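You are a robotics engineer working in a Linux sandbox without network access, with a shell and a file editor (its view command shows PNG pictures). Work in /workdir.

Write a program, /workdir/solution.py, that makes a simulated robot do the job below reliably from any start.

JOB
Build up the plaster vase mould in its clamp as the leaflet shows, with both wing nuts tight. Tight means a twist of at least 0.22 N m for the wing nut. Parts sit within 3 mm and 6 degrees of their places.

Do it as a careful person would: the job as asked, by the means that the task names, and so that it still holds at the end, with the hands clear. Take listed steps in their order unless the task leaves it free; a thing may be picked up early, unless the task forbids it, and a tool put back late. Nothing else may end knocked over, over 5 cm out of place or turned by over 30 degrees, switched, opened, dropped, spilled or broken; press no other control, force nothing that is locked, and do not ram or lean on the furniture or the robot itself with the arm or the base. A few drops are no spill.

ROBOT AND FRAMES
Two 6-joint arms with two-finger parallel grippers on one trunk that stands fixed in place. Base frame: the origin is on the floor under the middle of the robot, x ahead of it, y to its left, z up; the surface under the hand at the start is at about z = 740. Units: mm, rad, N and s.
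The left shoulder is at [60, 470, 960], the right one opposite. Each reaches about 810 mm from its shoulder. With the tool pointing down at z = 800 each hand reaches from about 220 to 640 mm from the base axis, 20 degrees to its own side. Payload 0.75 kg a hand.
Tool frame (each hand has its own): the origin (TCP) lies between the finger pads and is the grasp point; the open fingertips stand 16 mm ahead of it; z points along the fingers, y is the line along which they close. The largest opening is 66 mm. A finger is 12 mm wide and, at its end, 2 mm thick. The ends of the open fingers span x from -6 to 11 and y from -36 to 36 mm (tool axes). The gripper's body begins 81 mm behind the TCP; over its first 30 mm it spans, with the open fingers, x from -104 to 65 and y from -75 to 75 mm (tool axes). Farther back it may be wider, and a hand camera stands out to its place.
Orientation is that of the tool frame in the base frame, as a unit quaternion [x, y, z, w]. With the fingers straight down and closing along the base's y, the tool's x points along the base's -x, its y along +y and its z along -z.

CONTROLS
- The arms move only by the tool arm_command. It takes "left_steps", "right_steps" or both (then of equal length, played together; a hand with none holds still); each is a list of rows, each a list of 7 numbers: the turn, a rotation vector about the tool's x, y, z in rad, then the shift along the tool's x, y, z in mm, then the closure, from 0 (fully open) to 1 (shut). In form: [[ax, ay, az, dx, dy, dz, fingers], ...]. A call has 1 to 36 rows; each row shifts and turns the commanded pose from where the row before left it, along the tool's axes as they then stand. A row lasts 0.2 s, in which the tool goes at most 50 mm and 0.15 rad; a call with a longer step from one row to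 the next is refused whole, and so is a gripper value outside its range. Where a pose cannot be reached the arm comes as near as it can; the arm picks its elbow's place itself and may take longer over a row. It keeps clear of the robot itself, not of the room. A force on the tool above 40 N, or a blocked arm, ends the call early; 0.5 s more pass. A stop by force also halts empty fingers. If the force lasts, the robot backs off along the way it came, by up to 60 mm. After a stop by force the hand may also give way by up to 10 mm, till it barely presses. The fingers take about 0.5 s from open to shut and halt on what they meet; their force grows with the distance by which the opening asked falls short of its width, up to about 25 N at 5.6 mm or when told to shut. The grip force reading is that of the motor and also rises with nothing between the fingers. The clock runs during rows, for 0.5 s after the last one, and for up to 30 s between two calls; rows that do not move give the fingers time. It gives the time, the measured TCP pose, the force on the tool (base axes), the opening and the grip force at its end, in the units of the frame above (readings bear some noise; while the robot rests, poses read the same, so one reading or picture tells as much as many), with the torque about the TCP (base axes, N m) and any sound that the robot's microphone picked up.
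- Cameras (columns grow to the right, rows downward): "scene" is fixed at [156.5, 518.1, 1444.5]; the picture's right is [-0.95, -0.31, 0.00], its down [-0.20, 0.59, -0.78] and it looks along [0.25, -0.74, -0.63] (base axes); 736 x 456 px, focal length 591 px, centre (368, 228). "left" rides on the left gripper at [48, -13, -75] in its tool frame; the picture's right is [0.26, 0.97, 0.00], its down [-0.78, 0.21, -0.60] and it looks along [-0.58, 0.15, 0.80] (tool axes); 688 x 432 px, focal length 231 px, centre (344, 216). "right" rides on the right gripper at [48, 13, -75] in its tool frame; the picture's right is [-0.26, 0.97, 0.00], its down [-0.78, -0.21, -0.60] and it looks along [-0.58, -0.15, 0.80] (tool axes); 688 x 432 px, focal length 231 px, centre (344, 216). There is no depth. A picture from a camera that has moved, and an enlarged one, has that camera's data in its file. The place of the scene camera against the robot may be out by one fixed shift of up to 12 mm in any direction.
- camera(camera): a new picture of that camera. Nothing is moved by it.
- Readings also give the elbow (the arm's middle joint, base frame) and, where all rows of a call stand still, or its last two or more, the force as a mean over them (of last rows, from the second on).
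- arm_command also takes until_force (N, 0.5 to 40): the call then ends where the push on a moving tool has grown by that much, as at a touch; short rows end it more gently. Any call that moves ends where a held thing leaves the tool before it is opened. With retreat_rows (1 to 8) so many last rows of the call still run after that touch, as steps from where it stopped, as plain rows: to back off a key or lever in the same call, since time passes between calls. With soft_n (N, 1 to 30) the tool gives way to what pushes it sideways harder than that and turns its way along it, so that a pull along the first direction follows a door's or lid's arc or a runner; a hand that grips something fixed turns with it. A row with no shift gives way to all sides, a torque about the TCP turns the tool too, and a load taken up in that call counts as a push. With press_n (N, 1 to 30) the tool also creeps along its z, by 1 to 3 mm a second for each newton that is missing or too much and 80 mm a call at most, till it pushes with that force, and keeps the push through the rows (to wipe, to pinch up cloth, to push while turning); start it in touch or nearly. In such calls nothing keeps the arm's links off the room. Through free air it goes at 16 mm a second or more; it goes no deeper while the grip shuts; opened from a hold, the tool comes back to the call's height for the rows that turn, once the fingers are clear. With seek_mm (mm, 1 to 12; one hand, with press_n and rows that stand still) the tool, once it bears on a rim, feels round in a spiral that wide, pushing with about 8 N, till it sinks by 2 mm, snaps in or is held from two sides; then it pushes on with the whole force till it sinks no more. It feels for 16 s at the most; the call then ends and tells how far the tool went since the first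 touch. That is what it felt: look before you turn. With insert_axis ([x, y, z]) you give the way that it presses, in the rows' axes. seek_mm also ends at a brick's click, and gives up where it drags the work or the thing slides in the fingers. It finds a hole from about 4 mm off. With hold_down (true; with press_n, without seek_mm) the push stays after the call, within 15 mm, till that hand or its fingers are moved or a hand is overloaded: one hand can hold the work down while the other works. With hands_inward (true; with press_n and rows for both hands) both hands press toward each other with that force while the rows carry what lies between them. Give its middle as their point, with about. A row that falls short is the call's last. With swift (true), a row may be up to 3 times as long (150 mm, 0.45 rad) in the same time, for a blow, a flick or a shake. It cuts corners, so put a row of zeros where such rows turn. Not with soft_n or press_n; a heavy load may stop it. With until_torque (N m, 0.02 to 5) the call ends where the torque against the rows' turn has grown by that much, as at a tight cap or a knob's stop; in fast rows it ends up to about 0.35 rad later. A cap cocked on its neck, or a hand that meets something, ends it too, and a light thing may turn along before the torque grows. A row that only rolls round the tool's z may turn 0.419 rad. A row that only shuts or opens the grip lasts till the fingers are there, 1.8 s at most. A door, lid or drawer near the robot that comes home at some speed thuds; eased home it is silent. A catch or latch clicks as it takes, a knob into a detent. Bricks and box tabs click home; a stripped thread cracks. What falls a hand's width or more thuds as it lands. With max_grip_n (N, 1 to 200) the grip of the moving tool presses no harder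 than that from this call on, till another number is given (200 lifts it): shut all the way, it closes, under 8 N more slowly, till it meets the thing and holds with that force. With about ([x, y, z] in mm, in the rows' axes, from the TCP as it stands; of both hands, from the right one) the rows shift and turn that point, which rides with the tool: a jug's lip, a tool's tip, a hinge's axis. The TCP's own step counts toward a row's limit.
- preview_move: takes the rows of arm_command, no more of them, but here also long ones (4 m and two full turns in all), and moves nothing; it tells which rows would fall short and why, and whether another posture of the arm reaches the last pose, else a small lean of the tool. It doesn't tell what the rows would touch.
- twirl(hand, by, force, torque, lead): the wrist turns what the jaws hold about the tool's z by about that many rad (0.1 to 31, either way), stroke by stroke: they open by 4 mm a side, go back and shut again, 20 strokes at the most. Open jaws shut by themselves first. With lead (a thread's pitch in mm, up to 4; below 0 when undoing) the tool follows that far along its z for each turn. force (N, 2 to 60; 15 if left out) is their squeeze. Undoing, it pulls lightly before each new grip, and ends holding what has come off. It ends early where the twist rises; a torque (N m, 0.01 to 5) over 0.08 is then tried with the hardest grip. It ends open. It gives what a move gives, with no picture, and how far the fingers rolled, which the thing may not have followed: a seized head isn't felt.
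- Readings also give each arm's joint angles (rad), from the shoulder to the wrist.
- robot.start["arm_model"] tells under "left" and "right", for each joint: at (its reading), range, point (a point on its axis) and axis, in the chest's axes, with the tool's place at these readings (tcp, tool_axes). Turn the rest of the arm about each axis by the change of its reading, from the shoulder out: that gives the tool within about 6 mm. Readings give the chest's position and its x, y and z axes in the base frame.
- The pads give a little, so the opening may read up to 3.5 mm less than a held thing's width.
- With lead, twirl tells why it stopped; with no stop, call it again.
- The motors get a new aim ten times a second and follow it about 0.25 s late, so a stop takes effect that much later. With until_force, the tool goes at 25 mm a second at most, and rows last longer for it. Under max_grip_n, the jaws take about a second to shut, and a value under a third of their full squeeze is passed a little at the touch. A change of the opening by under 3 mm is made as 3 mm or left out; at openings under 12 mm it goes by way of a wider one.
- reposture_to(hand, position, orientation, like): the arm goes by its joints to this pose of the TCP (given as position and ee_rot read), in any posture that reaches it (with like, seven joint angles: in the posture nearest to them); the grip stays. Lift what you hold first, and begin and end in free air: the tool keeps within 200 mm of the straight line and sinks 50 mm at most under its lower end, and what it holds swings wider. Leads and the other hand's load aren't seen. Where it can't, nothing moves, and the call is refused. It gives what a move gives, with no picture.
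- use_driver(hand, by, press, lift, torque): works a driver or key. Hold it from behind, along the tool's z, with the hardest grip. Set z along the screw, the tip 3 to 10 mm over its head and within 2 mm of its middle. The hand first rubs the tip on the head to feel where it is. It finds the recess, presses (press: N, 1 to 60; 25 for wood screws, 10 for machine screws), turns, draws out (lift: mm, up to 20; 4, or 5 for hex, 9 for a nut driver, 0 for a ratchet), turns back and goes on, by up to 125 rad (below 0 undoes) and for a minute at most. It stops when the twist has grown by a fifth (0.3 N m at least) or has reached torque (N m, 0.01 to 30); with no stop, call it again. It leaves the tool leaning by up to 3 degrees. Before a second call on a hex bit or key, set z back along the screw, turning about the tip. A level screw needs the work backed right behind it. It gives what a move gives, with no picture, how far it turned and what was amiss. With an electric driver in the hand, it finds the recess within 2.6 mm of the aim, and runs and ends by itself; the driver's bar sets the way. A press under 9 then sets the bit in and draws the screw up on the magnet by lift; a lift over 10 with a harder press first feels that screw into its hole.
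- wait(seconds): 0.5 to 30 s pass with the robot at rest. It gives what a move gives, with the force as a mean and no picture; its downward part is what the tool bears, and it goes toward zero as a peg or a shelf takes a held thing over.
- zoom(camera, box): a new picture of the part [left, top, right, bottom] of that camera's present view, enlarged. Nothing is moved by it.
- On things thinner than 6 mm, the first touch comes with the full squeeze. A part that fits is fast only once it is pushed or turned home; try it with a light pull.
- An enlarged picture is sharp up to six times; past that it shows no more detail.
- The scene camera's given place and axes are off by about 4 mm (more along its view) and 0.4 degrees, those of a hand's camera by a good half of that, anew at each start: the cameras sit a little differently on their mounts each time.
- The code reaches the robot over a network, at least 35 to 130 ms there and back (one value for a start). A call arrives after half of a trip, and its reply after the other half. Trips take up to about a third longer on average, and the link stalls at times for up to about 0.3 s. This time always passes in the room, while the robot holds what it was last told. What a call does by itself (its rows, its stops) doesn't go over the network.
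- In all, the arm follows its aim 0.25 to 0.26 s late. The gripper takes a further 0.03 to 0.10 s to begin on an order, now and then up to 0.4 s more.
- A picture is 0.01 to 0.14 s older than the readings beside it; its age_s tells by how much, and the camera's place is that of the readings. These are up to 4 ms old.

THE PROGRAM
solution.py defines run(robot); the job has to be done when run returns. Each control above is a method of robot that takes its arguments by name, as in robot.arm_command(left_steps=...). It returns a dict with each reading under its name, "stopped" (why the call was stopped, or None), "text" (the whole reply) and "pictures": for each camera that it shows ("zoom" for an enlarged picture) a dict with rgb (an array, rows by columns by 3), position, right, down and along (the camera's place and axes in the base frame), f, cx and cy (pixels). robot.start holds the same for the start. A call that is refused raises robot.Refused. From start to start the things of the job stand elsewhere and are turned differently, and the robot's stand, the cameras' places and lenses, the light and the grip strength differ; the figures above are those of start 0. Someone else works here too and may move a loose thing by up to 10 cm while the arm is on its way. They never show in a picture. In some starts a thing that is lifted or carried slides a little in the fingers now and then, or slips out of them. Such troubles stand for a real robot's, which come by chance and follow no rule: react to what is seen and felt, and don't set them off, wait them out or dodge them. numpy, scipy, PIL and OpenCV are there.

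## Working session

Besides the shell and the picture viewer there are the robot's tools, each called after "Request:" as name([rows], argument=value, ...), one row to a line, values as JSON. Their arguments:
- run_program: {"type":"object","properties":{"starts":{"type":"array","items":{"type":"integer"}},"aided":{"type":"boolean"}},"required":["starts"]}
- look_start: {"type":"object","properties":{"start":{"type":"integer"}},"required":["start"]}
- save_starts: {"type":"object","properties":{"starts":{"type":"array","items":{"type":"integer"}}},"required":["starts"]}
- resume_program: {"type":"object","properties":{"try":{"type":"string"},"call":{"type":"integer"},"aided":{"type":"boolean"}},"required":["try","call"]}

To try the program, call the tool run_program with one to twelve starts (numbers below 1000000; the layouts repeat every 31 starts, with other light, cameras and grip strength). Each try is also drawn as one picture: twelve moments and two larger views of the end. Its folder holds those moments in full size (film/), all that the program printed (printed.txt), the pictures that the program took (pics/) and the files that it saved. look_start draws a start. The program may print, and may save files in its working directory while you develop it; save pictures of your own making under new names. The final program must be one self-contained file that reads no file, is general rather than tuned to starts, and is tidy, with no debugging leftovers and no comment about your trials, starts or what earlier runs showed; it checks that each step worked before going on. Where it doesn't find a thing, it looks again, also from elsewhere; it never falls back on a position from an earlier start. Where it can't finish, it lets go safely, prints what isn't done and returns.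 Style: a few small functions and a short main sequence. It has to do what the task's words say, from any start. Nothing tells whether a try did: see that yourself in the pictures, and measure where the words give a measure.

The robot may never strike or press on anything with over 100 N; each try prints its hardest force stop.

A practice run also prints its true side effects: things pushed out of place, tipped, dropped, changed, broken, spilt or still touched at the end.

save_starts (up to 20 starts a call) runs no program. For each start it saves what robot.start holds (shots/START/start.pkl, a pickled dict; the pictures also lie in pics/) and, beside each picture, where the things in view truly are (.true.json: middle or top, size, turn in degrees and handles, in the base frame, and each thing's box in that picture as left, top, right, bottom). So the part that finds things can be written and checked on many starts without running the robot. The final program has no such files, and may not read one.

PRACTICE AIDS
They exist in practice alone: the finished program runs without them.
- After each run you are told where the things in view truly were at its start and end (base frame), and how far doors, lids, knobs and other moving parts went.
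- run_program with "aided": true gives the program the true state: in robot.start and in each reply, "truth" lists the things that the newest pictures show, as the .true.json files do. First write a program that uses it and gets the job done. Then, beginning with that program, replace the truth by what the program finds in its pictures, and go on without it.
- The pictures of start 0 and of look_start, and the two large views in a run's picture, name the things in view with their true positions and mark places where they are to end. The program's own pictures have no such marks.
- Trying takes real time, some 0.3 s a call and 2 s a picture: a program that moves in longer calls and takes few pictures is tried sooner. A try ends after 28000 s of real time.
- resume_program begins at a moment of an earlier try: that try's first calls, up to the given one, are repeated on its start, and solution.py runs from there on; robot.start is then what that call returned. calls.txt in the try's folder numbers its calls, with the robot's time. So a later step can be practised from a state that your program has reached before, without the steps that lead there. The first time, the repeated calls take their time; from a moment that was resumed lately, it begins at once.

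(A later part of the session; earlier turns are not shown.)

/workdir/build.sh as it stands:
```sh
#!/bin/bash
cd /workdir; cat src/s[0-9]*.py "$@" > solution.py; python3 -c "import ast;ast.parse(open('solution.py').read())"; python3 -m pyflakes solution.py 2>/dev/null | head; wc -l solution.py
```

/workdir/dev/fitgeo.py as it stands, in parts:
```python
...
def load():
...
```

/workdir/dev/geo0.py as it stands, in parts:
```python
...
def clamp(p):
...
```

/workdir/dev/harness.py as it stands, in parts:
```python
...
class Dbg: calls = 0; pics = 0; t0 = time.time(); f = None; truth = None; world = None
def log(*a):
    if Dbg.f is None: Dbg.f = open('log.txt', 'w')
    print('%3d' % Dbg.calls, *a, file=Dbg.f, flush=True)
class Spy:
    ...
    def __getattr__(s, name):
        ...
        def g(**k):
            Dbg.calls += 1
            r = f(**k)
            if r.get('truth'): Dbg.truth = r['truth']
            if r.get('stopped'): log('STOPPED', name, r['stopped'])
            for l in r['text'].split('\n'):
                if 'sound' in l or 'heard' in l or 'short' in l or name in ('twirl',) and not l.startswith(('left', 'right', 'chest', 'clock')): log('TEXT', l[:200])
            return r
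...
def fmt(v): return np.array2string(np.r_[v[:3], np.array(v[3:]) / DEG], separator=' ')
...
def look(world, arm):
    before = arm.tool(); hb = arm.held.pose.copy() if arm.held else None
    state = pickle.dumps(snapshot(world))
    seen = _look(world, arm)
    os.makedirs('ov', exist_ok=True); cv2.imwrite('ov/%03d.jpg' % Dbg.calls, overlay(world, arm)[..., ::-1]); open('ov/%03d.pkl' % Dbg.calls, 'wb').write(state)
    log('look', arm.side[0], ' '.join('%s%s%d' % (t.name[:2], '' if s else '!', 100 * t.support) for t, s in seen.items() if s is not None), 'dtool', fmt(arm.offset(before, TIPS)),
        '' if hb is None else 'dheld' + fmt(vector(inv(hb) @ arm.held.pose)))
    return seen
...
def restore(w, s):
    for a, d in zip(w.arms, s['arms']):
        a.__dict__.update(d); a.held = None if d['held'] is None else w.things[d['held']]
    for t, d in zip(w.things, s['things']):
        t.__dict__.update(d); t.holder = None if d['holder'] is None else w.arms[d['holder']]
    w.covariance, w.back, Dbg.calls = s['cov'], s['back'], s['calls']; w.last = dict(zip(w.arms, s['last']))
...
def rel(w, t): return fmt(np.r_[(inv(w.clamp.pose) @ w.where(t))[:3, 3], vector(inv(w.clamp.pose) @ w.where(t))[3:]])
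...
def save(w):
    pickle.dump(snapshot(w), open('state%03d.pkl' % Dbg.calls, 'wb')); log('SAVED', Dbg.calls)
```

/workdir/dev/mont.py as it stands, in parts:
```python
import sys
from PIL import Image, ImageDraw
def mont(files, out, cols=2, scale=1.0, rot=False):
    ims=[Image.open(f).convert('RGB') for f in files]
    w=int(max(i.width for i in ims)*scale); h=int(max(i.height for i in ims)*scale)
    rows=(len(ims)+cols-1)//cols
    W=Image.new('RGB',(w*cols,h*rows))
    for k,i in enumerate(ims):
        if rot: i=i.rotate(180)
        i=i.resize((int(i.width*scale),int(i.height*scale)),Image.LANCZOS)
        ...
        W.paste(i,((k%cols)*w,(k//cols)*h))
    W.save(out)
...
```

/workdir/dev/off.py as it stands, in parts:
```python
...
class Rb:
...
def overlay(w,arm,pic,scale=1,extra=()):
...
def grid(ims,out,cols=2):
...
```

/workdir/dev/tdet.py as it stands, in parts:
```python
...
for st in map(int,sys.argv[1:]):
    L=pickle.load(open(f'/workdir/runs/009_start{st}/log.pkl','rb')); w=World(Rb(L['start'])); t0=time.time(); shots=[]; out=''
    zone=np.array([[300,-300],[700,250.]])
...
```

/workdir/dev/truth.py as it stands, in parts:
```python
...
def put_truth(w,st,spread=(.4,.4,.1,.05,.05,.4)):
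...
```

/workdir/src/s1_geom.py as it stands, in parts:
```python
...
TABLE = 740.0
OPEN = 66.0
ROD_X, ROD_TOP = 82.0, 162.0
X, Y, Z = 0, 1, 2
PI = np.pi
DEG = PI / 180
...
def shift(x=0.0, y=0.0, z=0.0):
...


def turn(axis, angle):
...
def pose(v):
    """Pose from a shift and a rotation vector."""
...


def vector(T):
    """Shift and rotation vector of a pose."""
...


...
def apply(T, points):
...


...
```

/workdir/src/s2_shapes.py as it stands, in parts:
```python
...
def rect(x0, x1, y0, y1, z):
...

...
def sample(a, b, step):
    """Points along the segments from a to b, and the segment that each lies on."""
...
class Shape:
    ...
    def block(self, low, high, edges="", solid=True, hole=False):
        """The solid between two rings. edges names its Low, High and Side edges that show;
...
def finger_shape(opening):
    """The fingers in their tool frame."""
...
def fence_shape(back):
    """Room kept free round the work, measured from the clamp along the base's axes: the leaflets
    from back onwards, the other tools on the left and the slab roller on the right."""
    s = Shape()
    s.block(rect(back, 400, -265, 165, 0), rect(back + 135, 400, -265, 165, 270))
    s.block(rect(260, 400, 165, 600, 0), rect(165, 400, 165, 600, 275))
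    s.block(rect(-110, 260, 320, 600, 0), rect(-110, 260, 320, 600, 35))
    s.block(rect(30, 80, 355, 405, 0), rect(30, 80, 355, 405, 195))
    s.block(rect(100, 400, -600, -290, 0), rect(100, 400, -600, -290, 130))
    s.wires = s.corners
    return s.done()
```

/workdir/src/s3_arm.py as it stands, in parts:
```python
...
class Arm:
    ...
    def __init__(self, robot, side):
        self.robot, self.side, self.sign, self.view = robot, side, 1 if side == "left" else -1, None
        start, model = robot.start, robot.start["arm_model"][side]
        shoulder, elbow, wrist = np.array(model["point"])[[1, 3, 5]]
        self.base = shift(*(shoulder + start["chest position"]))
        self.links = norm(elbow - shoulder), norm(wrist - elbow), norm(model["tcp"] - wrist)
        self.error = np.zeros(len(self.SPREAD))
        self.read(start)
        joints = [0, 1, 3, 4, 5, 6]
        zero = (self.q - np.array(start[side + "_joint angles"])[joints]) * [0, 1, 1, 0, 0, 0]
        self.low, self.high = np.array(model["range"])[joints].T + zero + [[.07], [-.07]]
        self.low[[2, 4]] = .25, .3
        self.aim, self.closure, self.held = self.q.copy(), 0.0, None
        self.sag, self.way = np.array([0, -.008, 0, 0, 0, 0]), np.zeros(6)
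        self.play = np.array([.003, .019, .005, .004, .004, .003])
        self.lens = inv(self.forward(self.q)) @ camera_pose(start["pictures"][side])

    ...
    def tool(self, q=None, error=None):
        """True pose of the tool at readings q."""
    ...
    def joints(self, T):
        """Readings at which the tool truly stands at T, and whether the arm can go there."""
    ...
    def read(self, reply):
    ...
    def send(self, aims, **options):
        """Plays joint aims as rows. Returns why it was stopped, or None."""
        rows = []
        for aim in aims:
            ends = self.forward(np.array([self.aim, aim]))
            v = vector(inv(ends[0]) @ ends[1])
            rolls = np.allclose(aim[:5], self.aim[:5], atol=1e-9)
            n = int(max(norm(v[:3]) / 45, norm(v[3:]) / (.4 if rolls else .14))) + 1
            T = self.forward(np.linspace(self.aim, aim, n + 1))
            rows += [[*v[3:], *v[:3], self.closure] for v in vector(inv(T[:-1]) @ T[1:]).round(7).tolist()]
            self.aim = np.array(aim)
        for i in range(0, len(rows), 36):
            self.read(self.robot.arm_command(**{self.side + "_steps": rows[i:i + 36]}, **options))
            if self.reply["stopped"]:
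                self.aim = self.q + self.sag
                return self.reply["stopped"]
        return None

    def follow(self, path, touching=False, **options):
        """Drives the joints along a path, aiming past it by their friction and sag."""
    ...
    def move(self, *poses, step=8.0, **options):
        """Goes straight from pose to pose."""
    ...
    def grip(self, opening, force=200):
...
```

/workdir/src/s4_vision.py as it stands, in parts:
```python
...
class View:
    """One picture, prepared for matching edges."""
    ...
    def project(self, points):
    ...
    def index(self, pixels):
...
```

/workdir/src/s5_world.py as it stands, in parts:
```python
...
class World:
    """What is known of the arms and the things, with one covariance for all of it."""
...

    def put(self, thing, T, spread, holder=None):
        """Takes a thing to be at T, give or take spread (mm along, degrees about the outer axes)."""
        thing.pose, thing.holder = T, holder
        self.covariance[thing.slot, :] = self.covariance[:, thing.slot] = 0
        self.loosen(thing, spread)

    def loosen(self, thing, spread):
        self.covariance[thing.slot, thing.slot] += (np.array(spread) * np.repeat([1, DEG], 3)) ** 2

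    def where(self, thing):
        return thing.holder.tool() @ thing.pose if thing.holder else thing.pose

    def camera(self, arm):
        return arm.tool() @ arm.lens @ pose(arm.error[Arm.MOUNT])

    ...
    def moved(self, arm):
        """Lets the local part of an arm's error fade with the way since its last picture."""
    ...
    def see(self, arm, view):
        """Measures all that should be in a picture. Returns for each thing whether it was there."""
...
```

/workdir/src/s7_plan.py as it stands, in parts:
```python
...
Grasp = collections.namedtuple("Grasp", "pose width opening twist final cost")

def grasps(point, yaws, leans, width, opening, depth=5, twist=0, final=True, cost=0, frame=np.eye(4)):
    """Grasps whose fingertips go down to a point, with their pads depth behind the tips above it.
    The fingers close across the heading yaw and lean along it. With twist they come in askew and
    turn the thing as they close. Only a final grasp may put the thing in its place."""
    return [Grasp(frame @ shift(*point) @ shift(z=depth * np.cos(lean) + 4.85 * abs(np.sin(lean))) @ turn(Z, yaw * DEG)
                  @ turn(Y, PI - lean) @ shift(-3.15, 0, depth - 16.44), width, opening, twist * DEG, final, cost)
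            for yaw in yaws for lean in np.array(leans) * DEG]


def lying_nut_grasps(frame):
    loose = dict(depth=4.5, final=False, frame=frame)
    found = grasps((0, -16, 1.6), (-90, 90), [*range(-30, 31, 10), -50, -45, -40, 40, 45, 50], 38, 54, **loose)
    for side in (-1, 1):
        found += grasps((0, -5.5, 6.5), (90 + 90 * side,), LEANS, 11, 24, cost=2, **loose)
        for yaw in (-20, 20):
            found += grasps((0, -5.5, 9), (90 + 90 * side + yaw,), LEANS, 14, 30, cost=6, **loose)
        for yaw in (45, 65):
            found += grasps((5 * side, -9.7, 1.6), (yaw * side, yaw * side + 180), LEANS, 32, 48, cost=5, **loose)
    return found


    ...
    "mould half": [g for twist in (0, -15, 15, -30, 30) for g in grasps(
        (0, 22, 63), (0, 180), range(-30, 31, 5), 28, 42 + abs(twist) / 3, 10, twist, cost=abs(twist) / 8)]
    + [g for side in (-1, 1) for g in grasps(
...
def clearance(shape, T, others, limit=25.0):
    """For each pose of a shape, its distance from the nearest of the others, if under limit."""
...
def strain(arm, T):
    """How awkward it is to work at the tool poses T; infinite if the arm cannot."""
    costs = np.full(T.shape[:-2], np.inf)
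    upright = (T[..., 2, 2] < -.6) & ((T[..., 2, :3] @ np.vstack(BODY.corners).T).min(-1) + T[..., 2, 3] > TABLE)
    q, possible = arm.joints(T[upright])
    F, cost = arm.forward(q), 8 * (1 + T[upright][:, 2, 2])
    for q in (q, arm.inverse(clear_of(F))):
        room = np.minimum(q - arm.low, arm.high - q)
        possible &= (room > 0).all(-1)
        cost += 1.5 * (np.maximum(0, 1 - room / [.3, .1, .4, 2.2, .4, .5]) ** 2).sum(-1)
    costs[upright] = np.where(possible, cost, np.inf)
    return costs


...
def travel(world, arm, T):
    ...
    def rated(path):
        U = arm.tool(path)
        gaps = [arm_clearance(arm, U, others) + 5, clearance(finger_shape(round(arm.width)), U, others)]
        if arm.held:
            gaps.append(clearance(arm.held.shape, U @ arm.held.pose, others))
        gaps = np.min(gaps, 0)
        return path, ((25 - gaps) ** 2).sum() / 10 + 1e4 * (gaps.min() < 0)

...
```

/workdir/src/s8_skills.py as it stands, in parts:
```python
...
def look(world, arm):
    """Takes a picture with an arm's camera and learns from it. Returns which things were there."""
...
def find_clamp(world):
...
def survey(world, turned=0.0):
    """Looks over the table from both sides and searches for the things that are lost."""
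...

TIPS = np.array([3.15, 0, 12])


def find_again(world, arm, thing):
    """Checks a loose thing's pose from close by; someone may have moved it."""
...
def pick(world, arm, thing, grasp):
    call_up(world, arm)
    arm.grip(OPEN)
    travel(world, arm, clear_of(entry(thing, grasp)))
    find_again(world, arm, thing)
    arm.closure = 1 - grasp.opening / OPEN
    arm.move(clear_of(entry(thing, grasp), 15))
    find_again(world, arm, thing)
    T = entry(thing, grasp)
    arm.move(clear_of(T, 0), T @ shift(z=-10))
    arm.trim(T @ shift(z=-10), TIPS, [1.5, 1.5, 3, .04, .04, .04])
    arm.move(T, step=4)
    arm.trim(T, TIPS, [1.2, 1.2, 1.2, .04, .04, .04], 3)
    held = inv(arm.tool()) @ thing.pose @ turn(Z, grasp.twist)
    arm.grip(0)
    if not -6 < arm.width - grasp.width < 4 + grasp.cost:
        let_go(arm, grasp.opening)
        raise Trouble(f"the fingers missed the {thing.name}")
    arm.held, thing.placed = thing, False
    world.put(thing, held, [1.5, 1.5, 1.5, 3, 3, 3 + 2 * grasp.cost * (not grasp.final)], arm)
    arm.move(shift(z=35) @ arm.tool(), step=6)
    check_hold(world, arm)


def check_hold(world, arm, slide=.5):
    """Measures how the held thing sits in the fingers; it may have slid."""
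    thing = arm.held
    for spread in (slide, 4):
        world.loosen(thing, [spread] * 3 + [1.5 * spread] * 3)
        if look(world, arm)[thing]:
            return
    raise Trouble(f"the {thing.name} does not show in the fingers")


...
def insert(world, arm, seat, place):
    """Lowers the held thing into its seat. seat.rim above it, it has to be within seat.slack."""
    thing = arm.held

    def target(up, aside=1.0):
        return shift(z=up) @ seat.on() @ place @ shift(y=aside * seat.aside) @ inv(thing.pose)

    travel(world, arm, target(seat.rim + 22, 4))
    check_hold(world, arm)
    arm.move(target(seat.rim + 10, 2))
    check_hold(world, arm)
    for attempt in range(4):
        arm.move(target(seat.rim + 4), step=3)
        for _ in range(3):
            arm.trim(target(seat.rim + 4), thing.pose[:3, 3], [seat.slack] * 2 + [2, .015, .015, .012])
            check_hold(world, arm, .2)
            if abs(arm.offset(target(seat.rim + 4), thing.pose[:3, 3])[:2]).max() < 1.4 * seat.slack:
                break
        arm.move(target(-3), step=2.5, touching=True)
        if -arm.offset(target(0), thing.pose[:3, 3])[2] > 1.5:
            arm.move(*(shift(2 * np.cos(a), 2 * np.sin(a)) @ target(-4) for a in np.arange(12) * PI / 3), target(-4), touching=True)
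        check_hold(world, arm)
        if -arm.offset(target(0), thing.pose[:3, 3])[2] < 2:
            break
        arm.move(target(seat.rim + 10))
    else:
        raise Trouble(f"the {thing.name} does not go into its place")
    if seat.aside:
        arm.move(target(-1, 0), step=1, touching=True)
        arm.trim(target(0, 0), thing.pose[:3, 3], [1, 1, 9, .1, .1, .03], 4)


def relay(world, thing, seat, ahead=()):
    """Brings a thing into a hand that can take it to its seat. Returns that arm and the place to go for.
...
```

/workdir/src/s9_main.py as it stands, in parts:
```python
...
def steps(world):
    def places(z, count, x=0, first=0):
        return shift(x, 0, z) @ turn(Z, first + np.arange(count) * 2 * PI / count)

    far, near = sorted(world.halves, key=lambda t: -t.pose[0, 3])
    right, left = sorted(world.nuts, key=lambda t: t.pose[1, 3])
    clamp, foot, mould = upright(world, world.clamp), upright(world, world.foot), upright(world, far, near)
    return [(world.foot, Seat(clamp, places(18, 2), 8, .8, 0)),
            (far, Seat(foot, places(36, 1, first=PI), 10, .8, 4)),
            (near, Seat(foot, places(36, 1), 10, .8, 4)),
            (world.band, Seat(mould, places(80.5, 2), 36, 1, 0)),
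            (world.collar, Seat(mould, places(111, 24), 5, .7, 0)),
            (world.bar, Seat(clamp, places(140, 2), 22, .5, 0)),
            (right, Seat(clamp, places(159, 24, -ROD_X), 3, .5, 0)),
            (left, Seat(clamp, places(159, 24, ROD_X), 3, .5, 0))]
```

View /workdir/runs/010_start9/film.png

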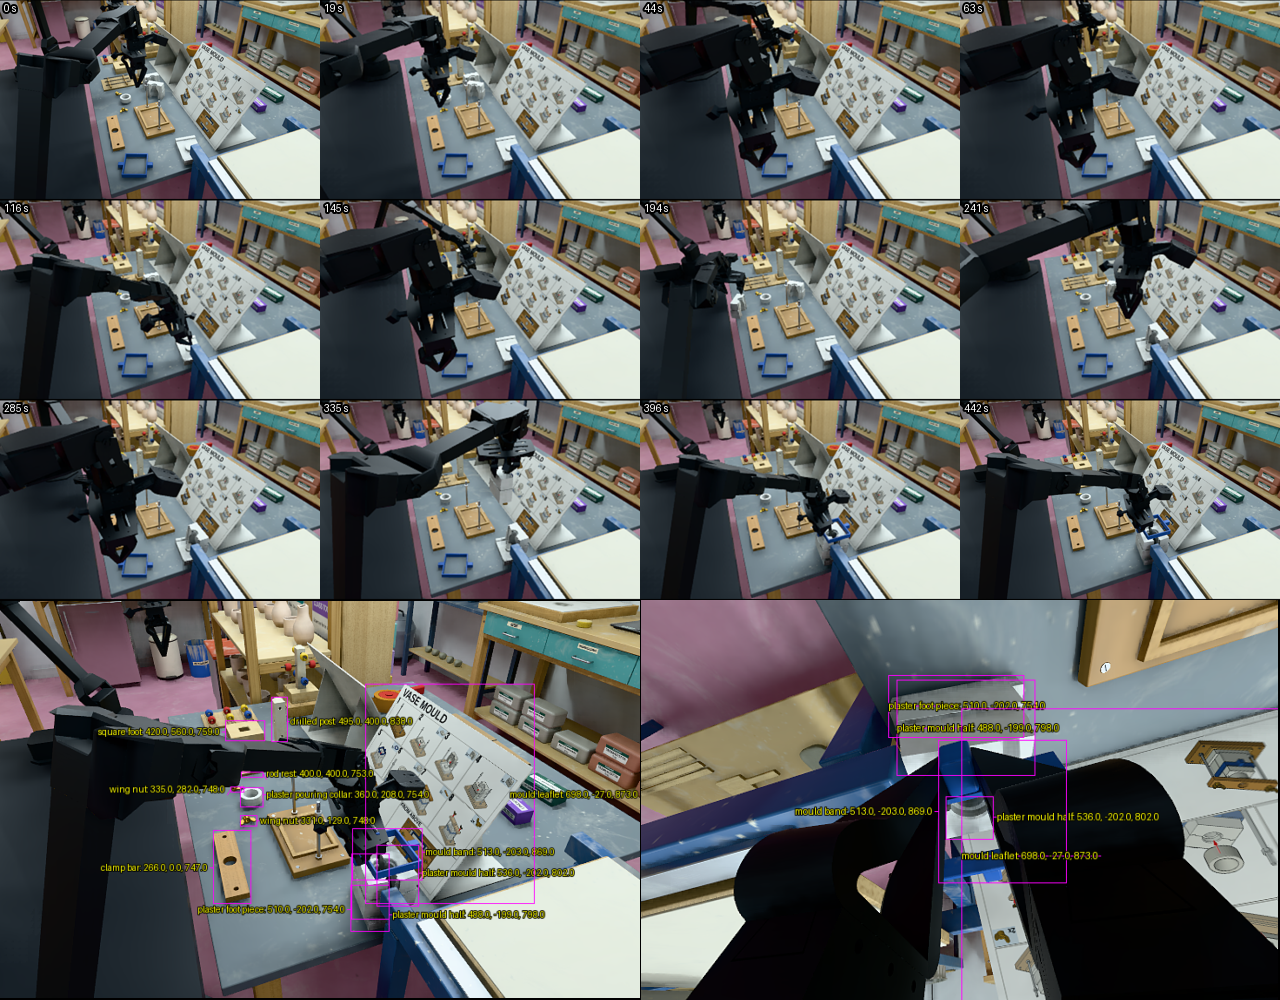

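```bash
cd /workdir; python3 dev/mont.py /tmp/o.png 2 1 runs/010_start11/ov/0{53,59,62,67}.jpg; sed -n 20,32p runs/010_start9/calls.txt; ls runs/010_start9/film
```

```text
20 62.8 s arm_command
21 62.9 s camera
22 99.2 s arm_command
23 100.4 s arm_command
24 108.3 s arm_command
25 109.8 s arm_command
26 111.9 s arm_command
27 113.8 s arm_command
28 115.8 s arm_command
29 117.4 s arm_command
30 125.7 s arm_command
31 128.0 s arm_command
32 129.2 s arm_command
00_0s.png
01_19s.png
02_44s.png
03_63s.png
04_116s.png
05_145s.png
06_194s.png
07_241s.png
08_285s.png
09_335s.png
10_396s.png
11_442s.png
```

View /tmp/o.png

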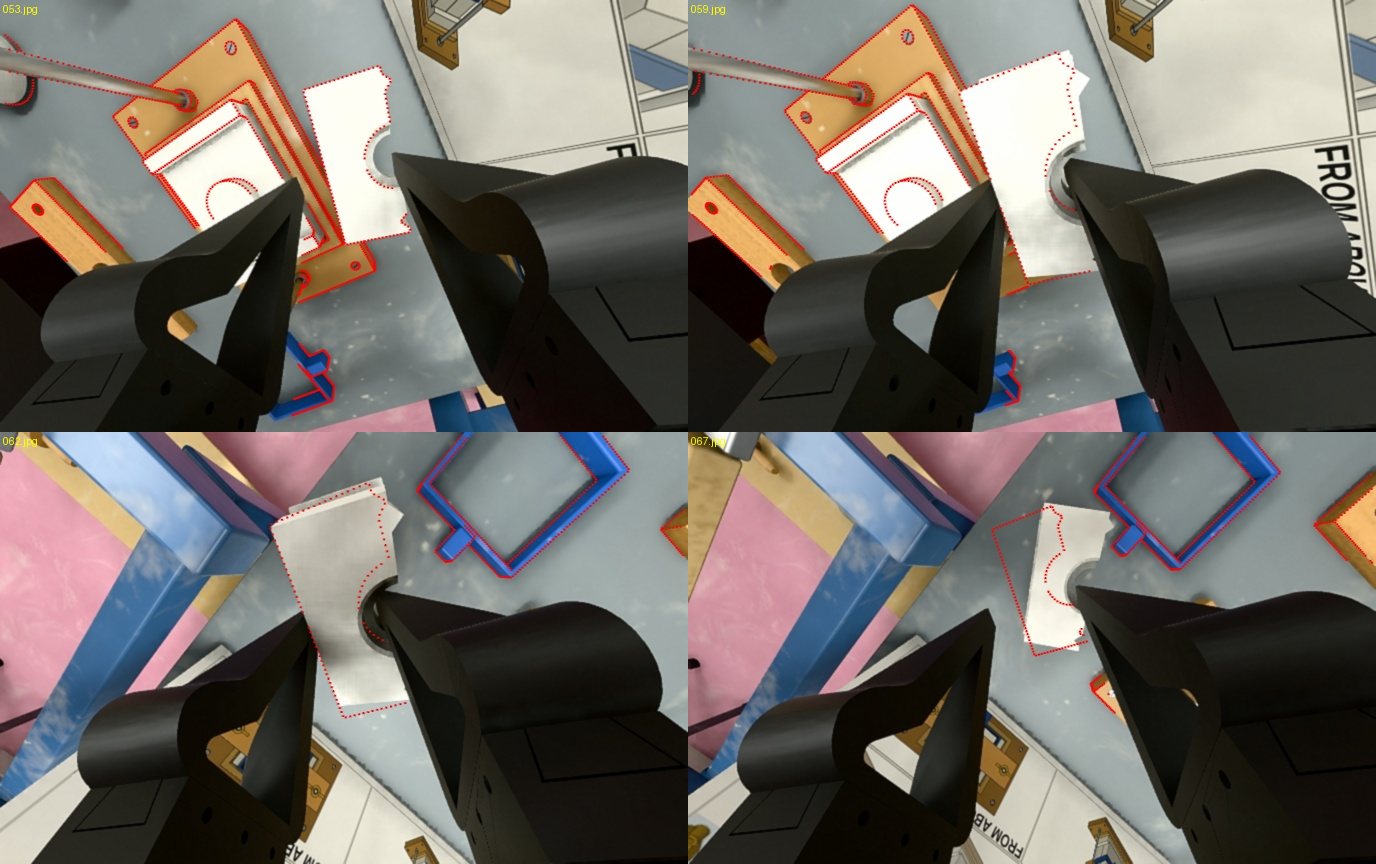

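```bash
cd /workdir; cat >> dev/off.py <<'E'
exec(open('/workdir/dev/harness.py').read().split('_look = look')[0].split('def overlay')[0])
exec('def snapshot'+open('/workdir/dev/harness.py').read().split('def snapshot')[1].split('def traced')[0])
import json
START=pickle.load(open('/workdir/runs/009_start1/log.pkl','rb'))['start']
def load_pic(path):
    j=json.load(open(path[:-4]+'.json')); j['rgb']=np.array(Image.open(path).convert('RGB')); return j
def at(run,call,see=True):
    """world as it was at the look of that call"""
    w=World(Rb(START)); restore(w,pickle.load(open(f'/workdir/runs/{run}/ov/{call:03d}.pkl','rb')))
    p=glob.glob(f'/workdir/runs/{run}/pics/{call:03d}_*.png')[0]; pic=load_pic(p); arm=w.arms['left' in p]
    arm.view=View(pic); w.moved(arm)
    if see: w.see(arm,arm.view)
    return w,arm,pic
E
cat runs/010_start11/pics/062_right.json | head -c 600; python3 dev/mont.py /tmp/o.png 2 1 runs/010_start11/pics/0{07,09,11,26,62,71}_right.png
```

```text
cat: runs/010_start11/pics/062_right.json: No such file or directory
Traceback (most recent call last):
  File "/workdir/dev/mont.py", line 18, in <module>
    mont(a[3:],a[0],int(a[1]),float(a[2]),rot)
    ~~~~^^^^^^^^^^^^^^^^^^^^^^^^^^^^^^^^^^^^^^
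  File "/workdir/dev/mont.py", line 4, in mont
    ims=[Image.open(f).convert('RGB') for f in files]
         ~~~~~~~~~~^^^
FileNotFoundError: [Errno 2] No such file or directory: 'runs/010_start11/pics/009_right.png'
```

View /tmp/o.png

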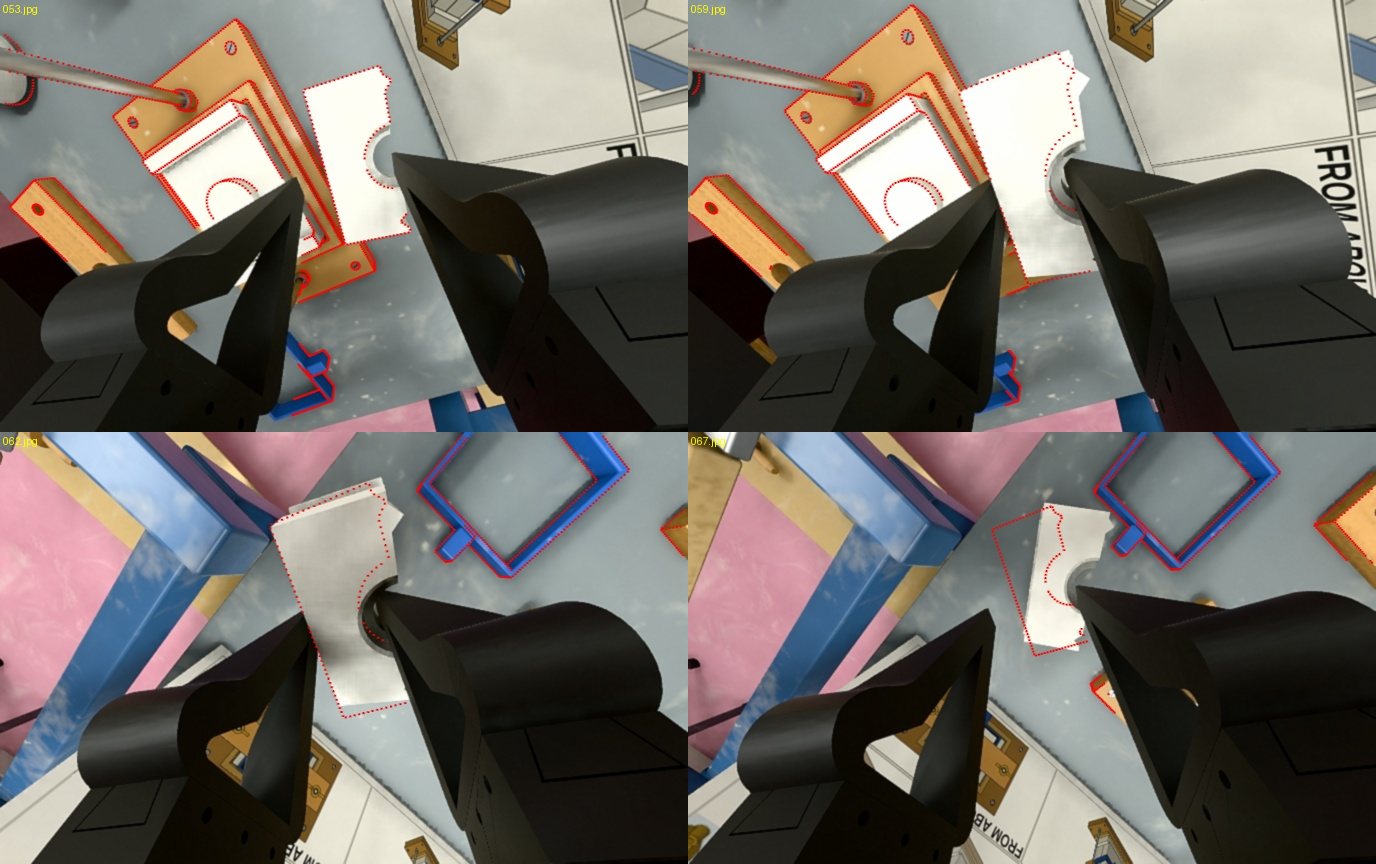

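```bash
cd /workdir; ls runs/010_start11/pics | tr '\n' ' '; python3 - <<'E'
s=open('dev/harness.py').read()
s=s.replace("open('ov/%03d.pkl' % Dbg.calls, 'wb').write(state)","open('ov/%03d.pkl' % Dbg.calls, 'wb').write(state)\n    pickle.dump((arm.side, {**Dbg.pic, 'rgb': cv2.imencode('.png', np.asarray(Dbg.pic['rgb']))[1]}, Dbg.truth), open('ov/%03d.pic' % Dbg.calls, 'wb'))")
s=s.replace("            if r.get('truth')","            if r.get('pictures'): Dbg.pic = list(r['pictures'].values())[0]\n            if r.get('truth')")
open('dev/harness.py','w').write(s)
s=open('dev/off.py').read()
s=s.replace("    p=glob.glob(f'/workdir/runs/{run}/pics/{call:03d}_*.png')[0]; pic=load_pic(p); arm=w.arms['left' in p]\n","""    f=f'/workdir/runs/{run}/ov/{call:03d}'
    if os.path.exists(f+'.pic'):
        side,pic,w.truth=pickle.load(open(f+'.pic','rb')); pic['rgb']=cv2.imdecode(pic['rgb'],1); arm=w.arms[side=='left']
    else:
        l=[l for l in open(f'/workdir/runs/{run}/log.txt') if l.startswith('%3d look'%call)][0]; arm=w.arms[l.split()[2]=='l']
        pic=load_pic(f'/workdir/runs/{run}/pics/000_{arm.side}.png'); pic['rgb']=np.array(Image.open(f+'.jpg'))
""")
open('dev/off.py','w').write(s)
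E
python3 dev/mont.py /tmp/o.png 2 1 runs/010_start11/ov/0{07,09,11,26,62,71}.jpg
```

```text
000_left.json 000_left.png 000_right.json 000_right.png 000_scene.json 000_scene.png 004_right.json 004_right.png 007_right.json 007_right.png 010_right.json 010_right.png 013_right.json 013_right.png 016_right.json 016_right.png 022_left.json 022_left.png 025_left.json 025_left.png 028_left.json 028_left.png 030_left.json 030_left.png 037_right.json 037_right.png 039_right.json 039_right.png 047_right.json 047_right.png 051_right.json 051_right.png 053_right.json 053_right.png 055_right.json 055_right.png 057_right.json 057_right.png 061_right.json 061_right.png 066_right.json 066_right.png 068_right.json 068_right.png 075_right.json 075_right.png 079_right.json 079_right.png 085_right.json 085_right.png 086_right.json 086_right.png 089_right.json 089_right.png 092_right.json 092_right.png 097_right.json 097_right.png 
```

View /tmp/o.png

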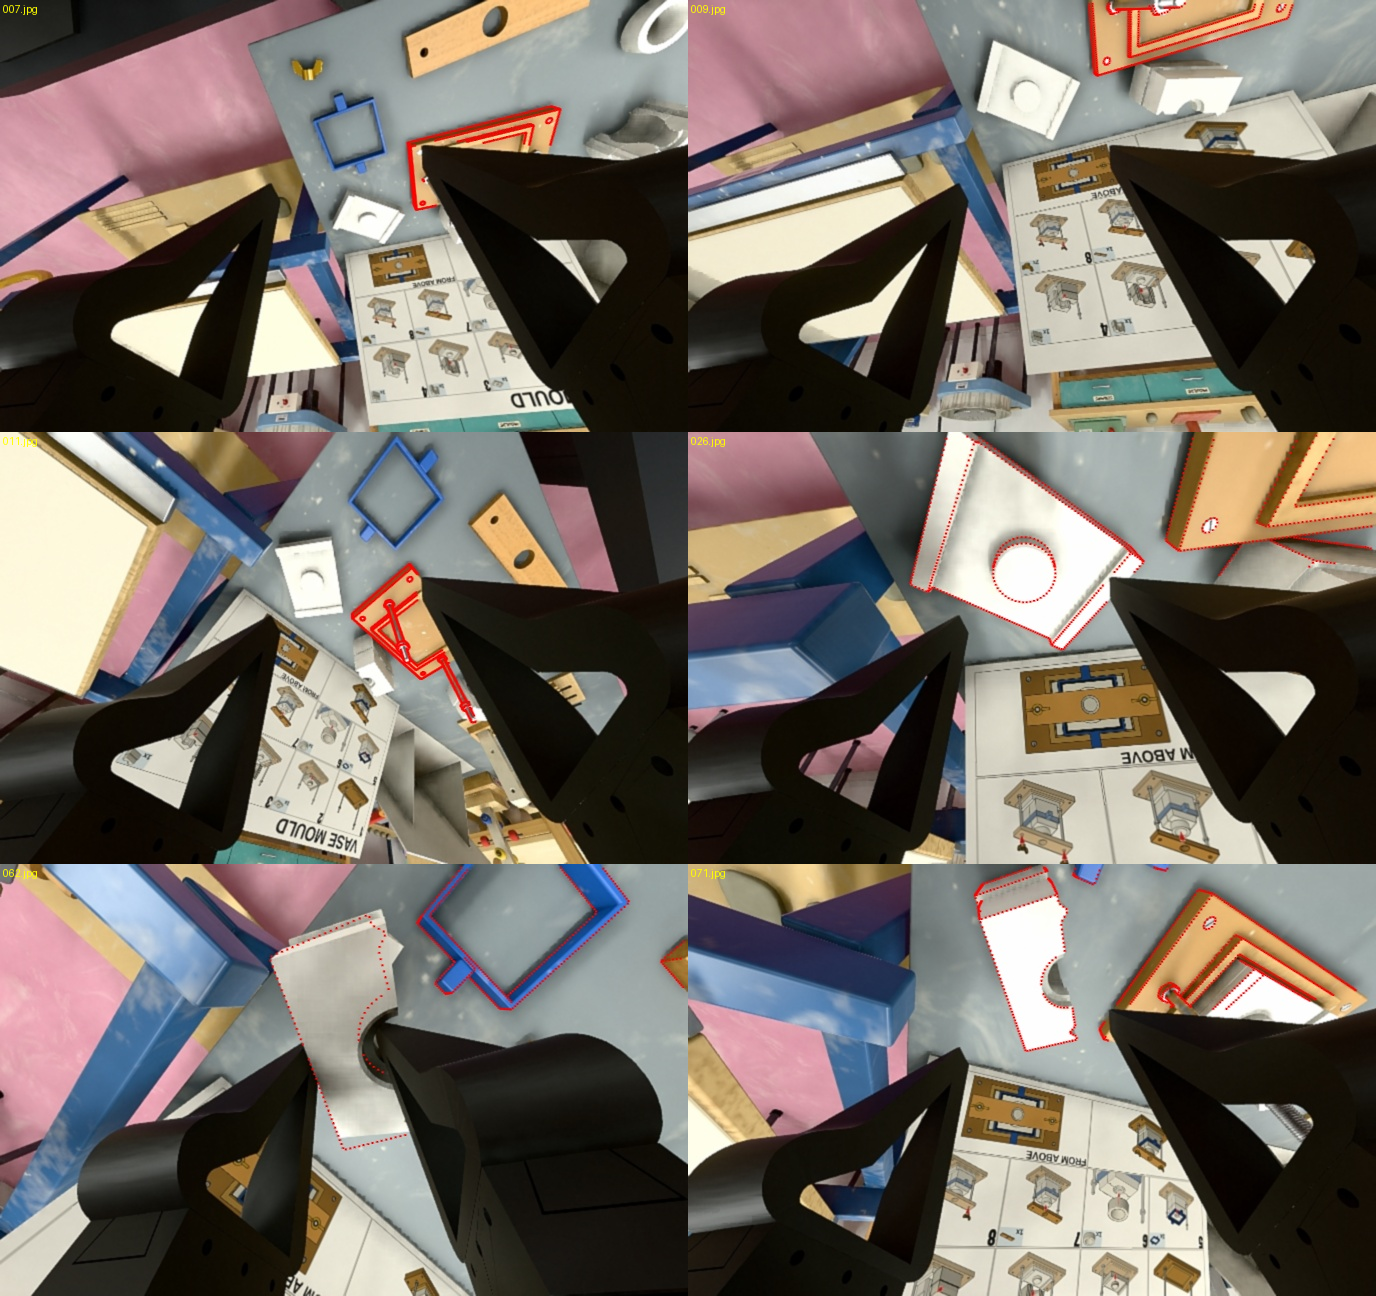

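```bash
cd /workdir; cat > /tmp/t4.py <<'E'
exec(open('/workdir/dev/off.py').read())
def tri(run,obs):
    A=np.zeros((3,3)); b=np.zeros(3); R=[]
    for call,(u,v) in obs:
        w,arm,pic=at(run,call); C=shift(*-w.clamp.pose[:3,3])@w.camera(arm); d=C[:3,:3]@np.r_[(np.array([u,v])-arm.view.centre)/arm.view.f,1]; d/=norm(d)
        P=np.eye(3)-np.outer(d,d); A+=P; b+=P@C[:3,3]; R.append((P,C[:3,3]))
    x=np.linalg.solve(A,b); return x,[round(float(norm(P@(x-c))),1) for P,c in R]
r='010_start11'
print(tri(r,[(62,(228,96)),(71,(205,139)),(26,(99,220))]))
print(tri(r,[(62,(228,96)),(71,(205,139))]))
print(tri(r,[(62,(190,142)),(71,(205,183))]))
print(tri(r,[(62,(270,100)),(71,(225,106)),(26,(172,151))]))
E
python3 /tmp/t4.py
```

```text
(array([  43.2, -270. ,   96.2]), [0.6, 1.0, 1.5])
(array([  42.7, -270.4,   95.5]), [0.4, 0.4])
(array([  68.4, -269.3,  100.1]), [0.7, 0.7])
(array([  42.7, -272.2,   51.2]), [3.9, 2.3, 3.1])
```

```bash
cd /workdir; cat > /tmp/t5.py <<'E'
exec(open('/workdir/dev/off.py').read())
ims=[]
def wire(im,v,M,lo,hi,col):
    for a,b in [*zip(lo,np.roll(lo,-1,0)),*zip(hi,np.roll(hi,-1,0)),*zip(lo,hi)]:
        P=apply(M,np.linspace(a,b,60)); P=P[P[:,2]>30]
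        for u in v.project(P): cv2.circle(im,(int(u[0]),int(u[1])),1,col,-1)
for st in (1,7,9,17,19,6):
    L=pickle.load(open(f'/workdir/runs/009_start{st}/log.pkl','rb')); w=World(Rb(L['start'])); put_truth(w,st)
    for k,(side,q,width,pic) in enumerate(L['pics'][:4]):
        arm=w.arms[side=='left']; arm.q,arm.width=q,width; v=View(pic); w.moved(arm); w.see(arm,v)
    im=np.array(pic['rgb']); M=inv(w.camera(arm))@shift(*w.clamp.pose[:3,3])
    wire(im,v,M,rect(43,70,-700,-270,50),rect(43,70,-700,-270,98),(255,0,0))
    wire(im,v,M,rect(136,137,-265,165,0),rect(271,272,-265,165,270),(0,255,0))
    ims.append(im)
grid(ims,'/tmp/o.png')
E
python3 /tmp/t5.py
```

```text
(no output)
```

View /tmp/o.png

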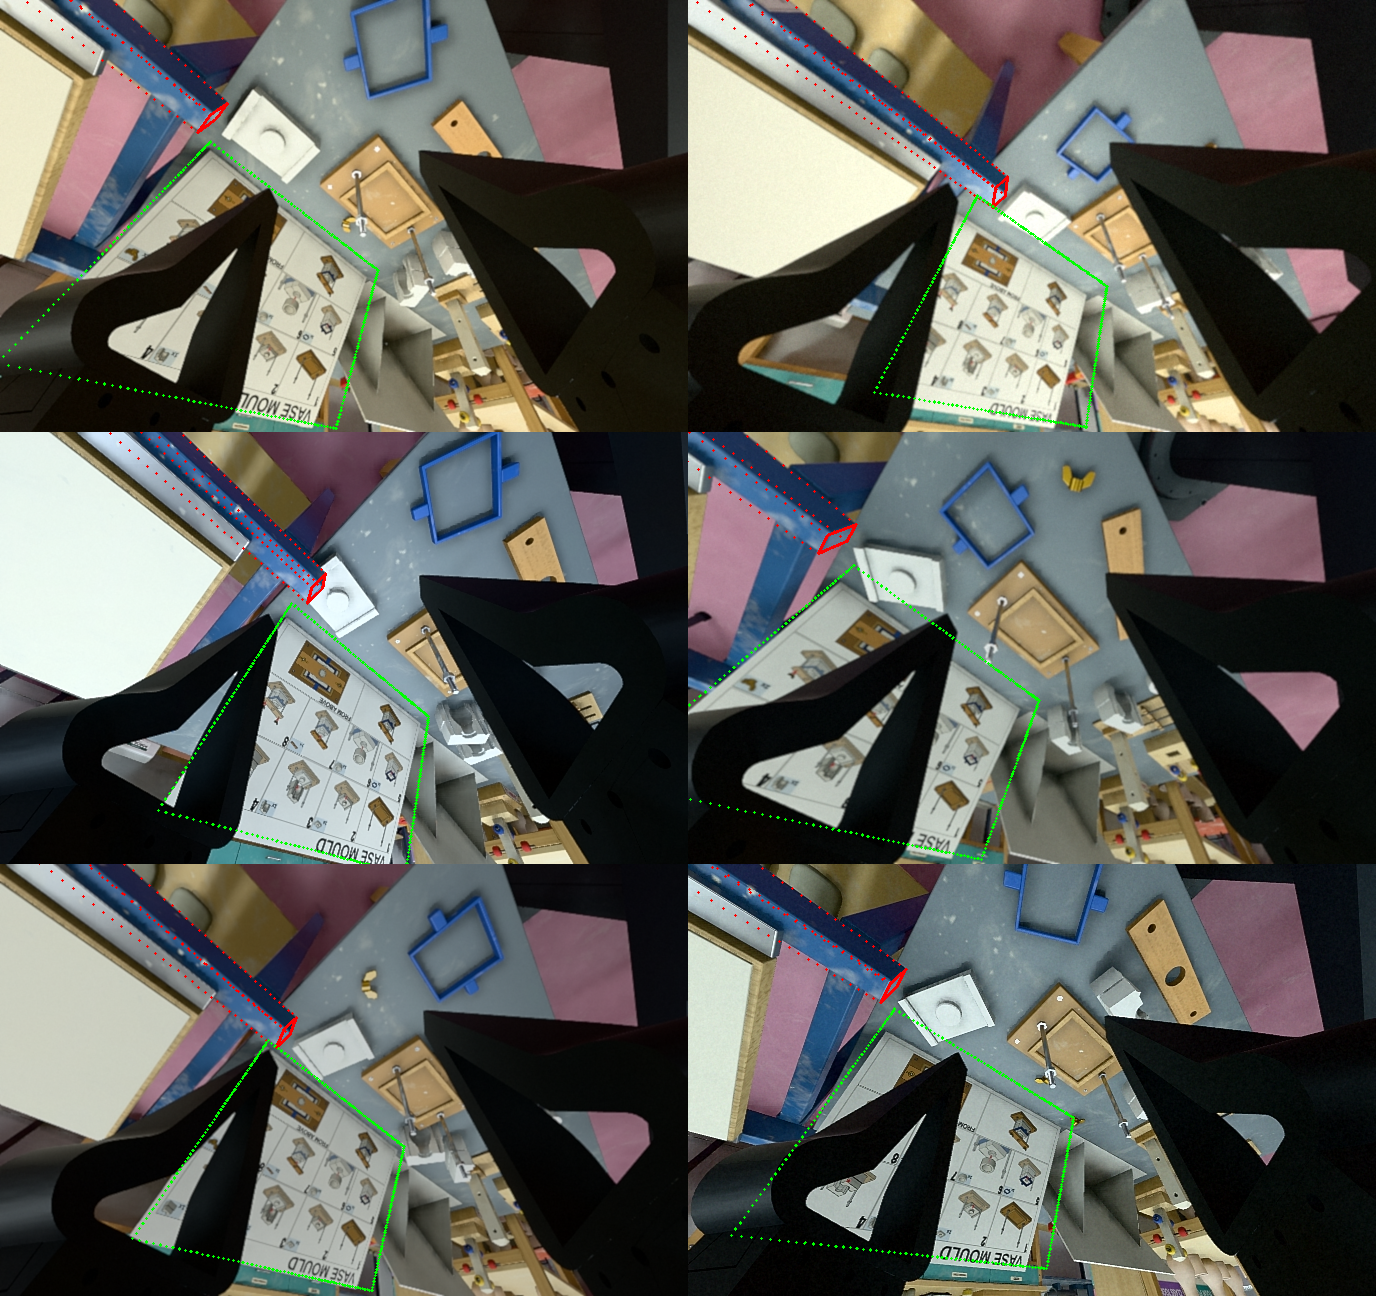

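```bash
cd /workdir; cat > /tmp/t6.py <<'E'
exec(open('/workdir/dev/off.py').read())
ims=[]
for call,n in ((59,61),(62,66)):
    w,arm,pic=at('010_start11',call,False); pic=load_pic(f'runs/010_start11/pics/{n:03d}_right.png'.replace('061','075').replace('066','079')); arm.view=View(pic); t=arm.held; b=t.pose.copy()
    w.loosen(t,[5,5,8,8,8,8]); w.see(arm,arm.view); print(t.support,fmt(vector(inv(b)@t.pose)),fmt(vector(inv(w.clamp.pose)@w.where(t))))
    ims.append(overlay(w,arm,pic))
grid(ims,'/tmp/o.png')
E
python3 /tmp/t6.py
```

```text
0.7352941176470589 [ 8.9  5.1  2.3  3.5 -6.8  1.4] [ -14.  -106.5   22.7    3.3   -5.8  -12.6]
0.6639344262295082 [ 6.5  2.4  2.4  2.8 -8.1 -1. ] [-206.7  -10.2   38.1   10.     1.4  151.3]
```

View /tmp/o.png

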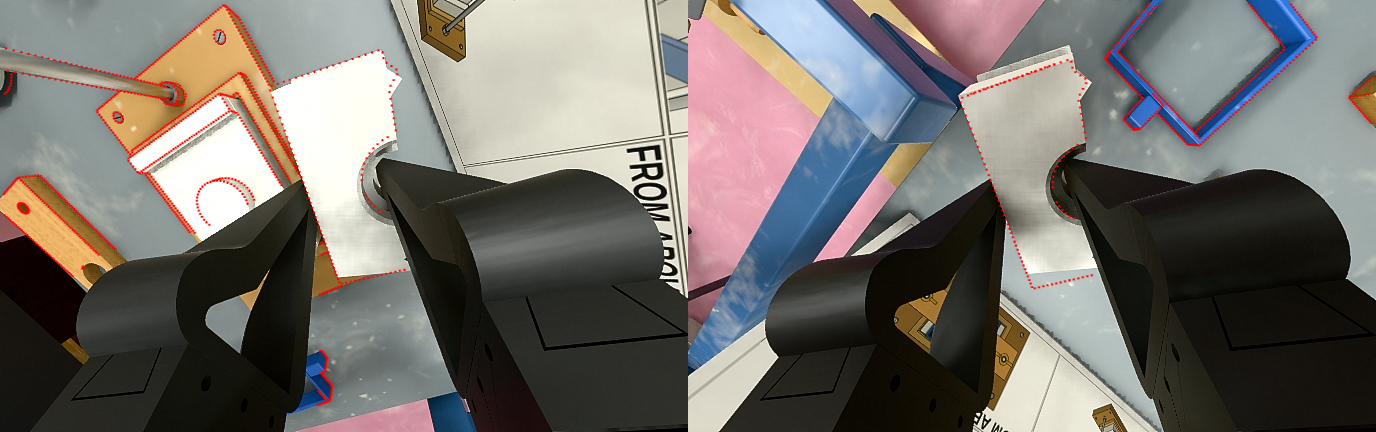

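```bash
cd /workdir; python3 - <<'E'
def sub(f,*pairs):
    s=open(f).read()
    for a,b in zip(pairs[::2],pairs[1::2]):
        assert a in s,(f,a); s=s.replace(a,b)
    open(f,'w').write(s)
open('dev/sub.py','w').write('''def sub(f,*pairs):
    f='/workdir/'+f; s=open(f).read()
    for a,b in zip(pairs[::2],pairs[1::2]):
        assert a in s,(f,a); s=s.replace(a,b)
    open(f,'w').write(s)
def between(f,a,b,new):
    f='/workdir/'+f; s=open(f).read(); i=s.index(a); j=s.index(b,i) if b else len(s)
    open(f,'w').write(s[:i]+new+s[j:])
''')
exec(open('dev/sub.py').read())
sub('src/s2_shapes.py',"""    s.block(rect(-110, 260, 320, 600, 0), rect(-110, 260, 320, 600, 35))
    s.block(rect(30, 80, 355, 405, 0), rect(30, 80, 355, 405, 195))
    s.block(rect(100, 400, -600, -290, 0), rect(100, 400, -600, -290, 130))
""","""    for *ground, height in ((-110, 260, 320, 600, 35), (36, 74, 361, 399, 190),
                            (39, 74, -700, -266, 102), (60, 400, -700, -360, 140)):
        s.block(rect(*ground, 0), rect(*ground, height))
""")
sub('src/s3_arm.py',"self.aim = self.q + self.sag\n                return","self.aim = self.q.copy()\n                return","self.low[[2, 4]] = .25, .3","self.low[[2, 4]] = .22, .3")
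between('src/s5_world.py','    def put(self','    def where','''    def put(self, thing, T, spread, holder=None):
        """Takes a thing to be at T, give or take spread (mm along, degrees about the outer axes)."""
        thing.pose, thing.holder = T, holder
        self.covariance[thing.slot, :] = self.covariance[:, thing.slot] = 0
        self.loosen(thing, spread)

    def loosen(self, thing, spread):
        """Allows for a thing having moved; one that is held turns about the fingertips."""
        root = np.diag(np.array(spread) * np.repeat([1, DEG], 3))
        if thing.holder:
            root[3:, :3] = np.cross(root[3:, 3:], thing.pose[:3, 3] - TIPS)
        self.covariance[np.ix_(thing.slot, thing.slot)] += root.T @ root

''')
sub('src/s8_skills.py',"TIPS = np.array([3.15, 0, 12])\n\n\n","")
sub('src/s1_geom.py',"OPEN = 66.0\n","OPEN = 66.0\nTIPS = np.array([3.0, 0, 12])\n")
between('src/s7_plan.py','def grasps(','def lying_nut','''def grasps(point, yaws, leans, width, opening, depth=5, twist=0, final=True, cost=0, frame=np.eye(4)):
    """Grasps whose fingertips go down to a point, with the lowest depth mm of their pads centred on it.
    The fingers close across the heading yaw and lean along it. With twist they come in askew and
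    turn the thing as they close. Only a final grasp may put the thing in its place."""
    outline = np.array([[-16.1, 0, -24], [-1.7, 0, 16.44], [8, 0, 16.44], [16.1, 0, -24]])
    found = []
    for lean in turn(Y, PI - np.array(leans) * DEG):
        x, _, z = apply(lean, sample(outline[:-1], outline[1:], .5)[0]).T
        x = x[z < z.min() + depth]
        poses = frame @ shift(*point) @ turn(Z, np.array(yaws) * DEG) @ shift(-(x.min() + x.max()) / 2, 0, -z.min()) @ lean
        found += [Grasp(T, width, opening, twist * DEG, final, cost) for T in poses]
    return found


''')
sub('src/s7_plan.py',"(0, 22, 63), (0, 180), range(-30, 31, 5), 28, 42 + abs(twist) / 3, 10,","(0, 22, 64.5), (0, 180), range(-30, 31, 5), 28, 42 + abs(twist) / 3, 9,",
 "loose = dict(depth=4.5,","loose = dict(depth=7,",
 "possible &= (room > 0).all(-1)","possible &= (room > [0, .02, .18, .1, .05, .1]).all(-1)","room / [.3, .1, .4, 2.2, .4, .5]","room / [.3, .1, .55, 2.2, .4, .5]","cost += 1.5 * (","cost += 2.5 * (")
sub('src/s8_skills.py',"    arm.grip(OPEN)\n    travel","    arm.closure = 1 - grasp.opening / OPEN\n    travel","    arm.closure = 1 - grasp.opening / OPEN\n    arm.move(clear","    arm.move(clear",
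 "[1.5, 1.5, 1.5, 3, 3, 3 + 2 * grasp.cost * (not grasp.final)]","[1.5, 1, 1.5, 2.5, 6, 3 + 2 * grasp.cost * (not grasp.final)]",
 "world.loosen(thing, [spread] * 3 + [1.5 * spread] * 3)\n        if look(world, arm)[thing]:","world.loosen(thing, spread * np.array([1, .3, 1, 1, 3, 1]))\n        if look(world, arm)[thing] and thing.support > .6 or spread > slide and thing.support > .5:",
 "target(seat.rim + 22, 4)","target(seat.rim + 22, max(1, seat.aside))","target(seat.rim + 10, 2)","target(seat.rim + 10)")
sub('src/s7_plan.py',"clearance(finger_shape(round(arm.width)), U, others)","clearance(finger_shape(round(arm.width if arm.held else OPEN * (1 - arm.closure))), U, others)")
sub('src/s9_main.py',"first=PI), 10, .8, 4)","first=PI), 10, .8, 2)")
E
cat > dev/x2.py <<'E'
def nutlog(w, arm, what):
    n = arm.held; s = arm.side
    log('NUT', what, rel(w, n) if n else '', 'F', np.array(arm.reply[s + '_force']), 'Tq', (100 * np.array(arm.reply[s + '_ft_torque'])).round(), 'w', arm.width, 'roll %.2f' % arm.q[5])
def run(robot):
    w = World(Spy(robot))
    try:
        find_clamp(w); survey(w); save(w)
        S = steps(w); thing, seat = min(S[6:], key=lambda s: s[0].pose[0, 3])
        arm, place = relay(w, thing, seat); save(w)
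        insert(w, arm, seat, place); save(w); nutlog(w, arm, 'on')
        for k in range(8):
            P = seat.on() @ shift(*place[:3, 3]); T = arm.tool()
            T0 = shift(z=-4) @ seat.on() @ place @ inv(thing.pose) if k == 0 else T0
            U = P @ turn(Z, -np.arange(k * 5 + 1, k * 5 + 6) * 9 * DEG) @ inv(P) @ T0
            if not arm.joints(U)[1].all(): break
            arm.follow(arm.joints(U)[0], touching=True); nutlog(w, arm, 'turned %d' % (45 * k + 45))
        check_hold(w, arm); nutlog(w, arm, 'seen'); save(w)
        arm.move(shift(z=6) @ arm.tool(), step=2, touching=True); nutlog(w, arm, 'pulled'); check_hold(w, arm); nutlog(w, arm, 'seen')
    except Exception:
        log(traceback.format_exc()); print(traceback.format_exc()[-300:])
E
./build.sh dev/harness.py dev/x2.py; (sleep 100; top -b -n 1 | head -15 > /tmp/top.txt) > /dev/null 2>&1 &
```

```text
1285 solution.py
```

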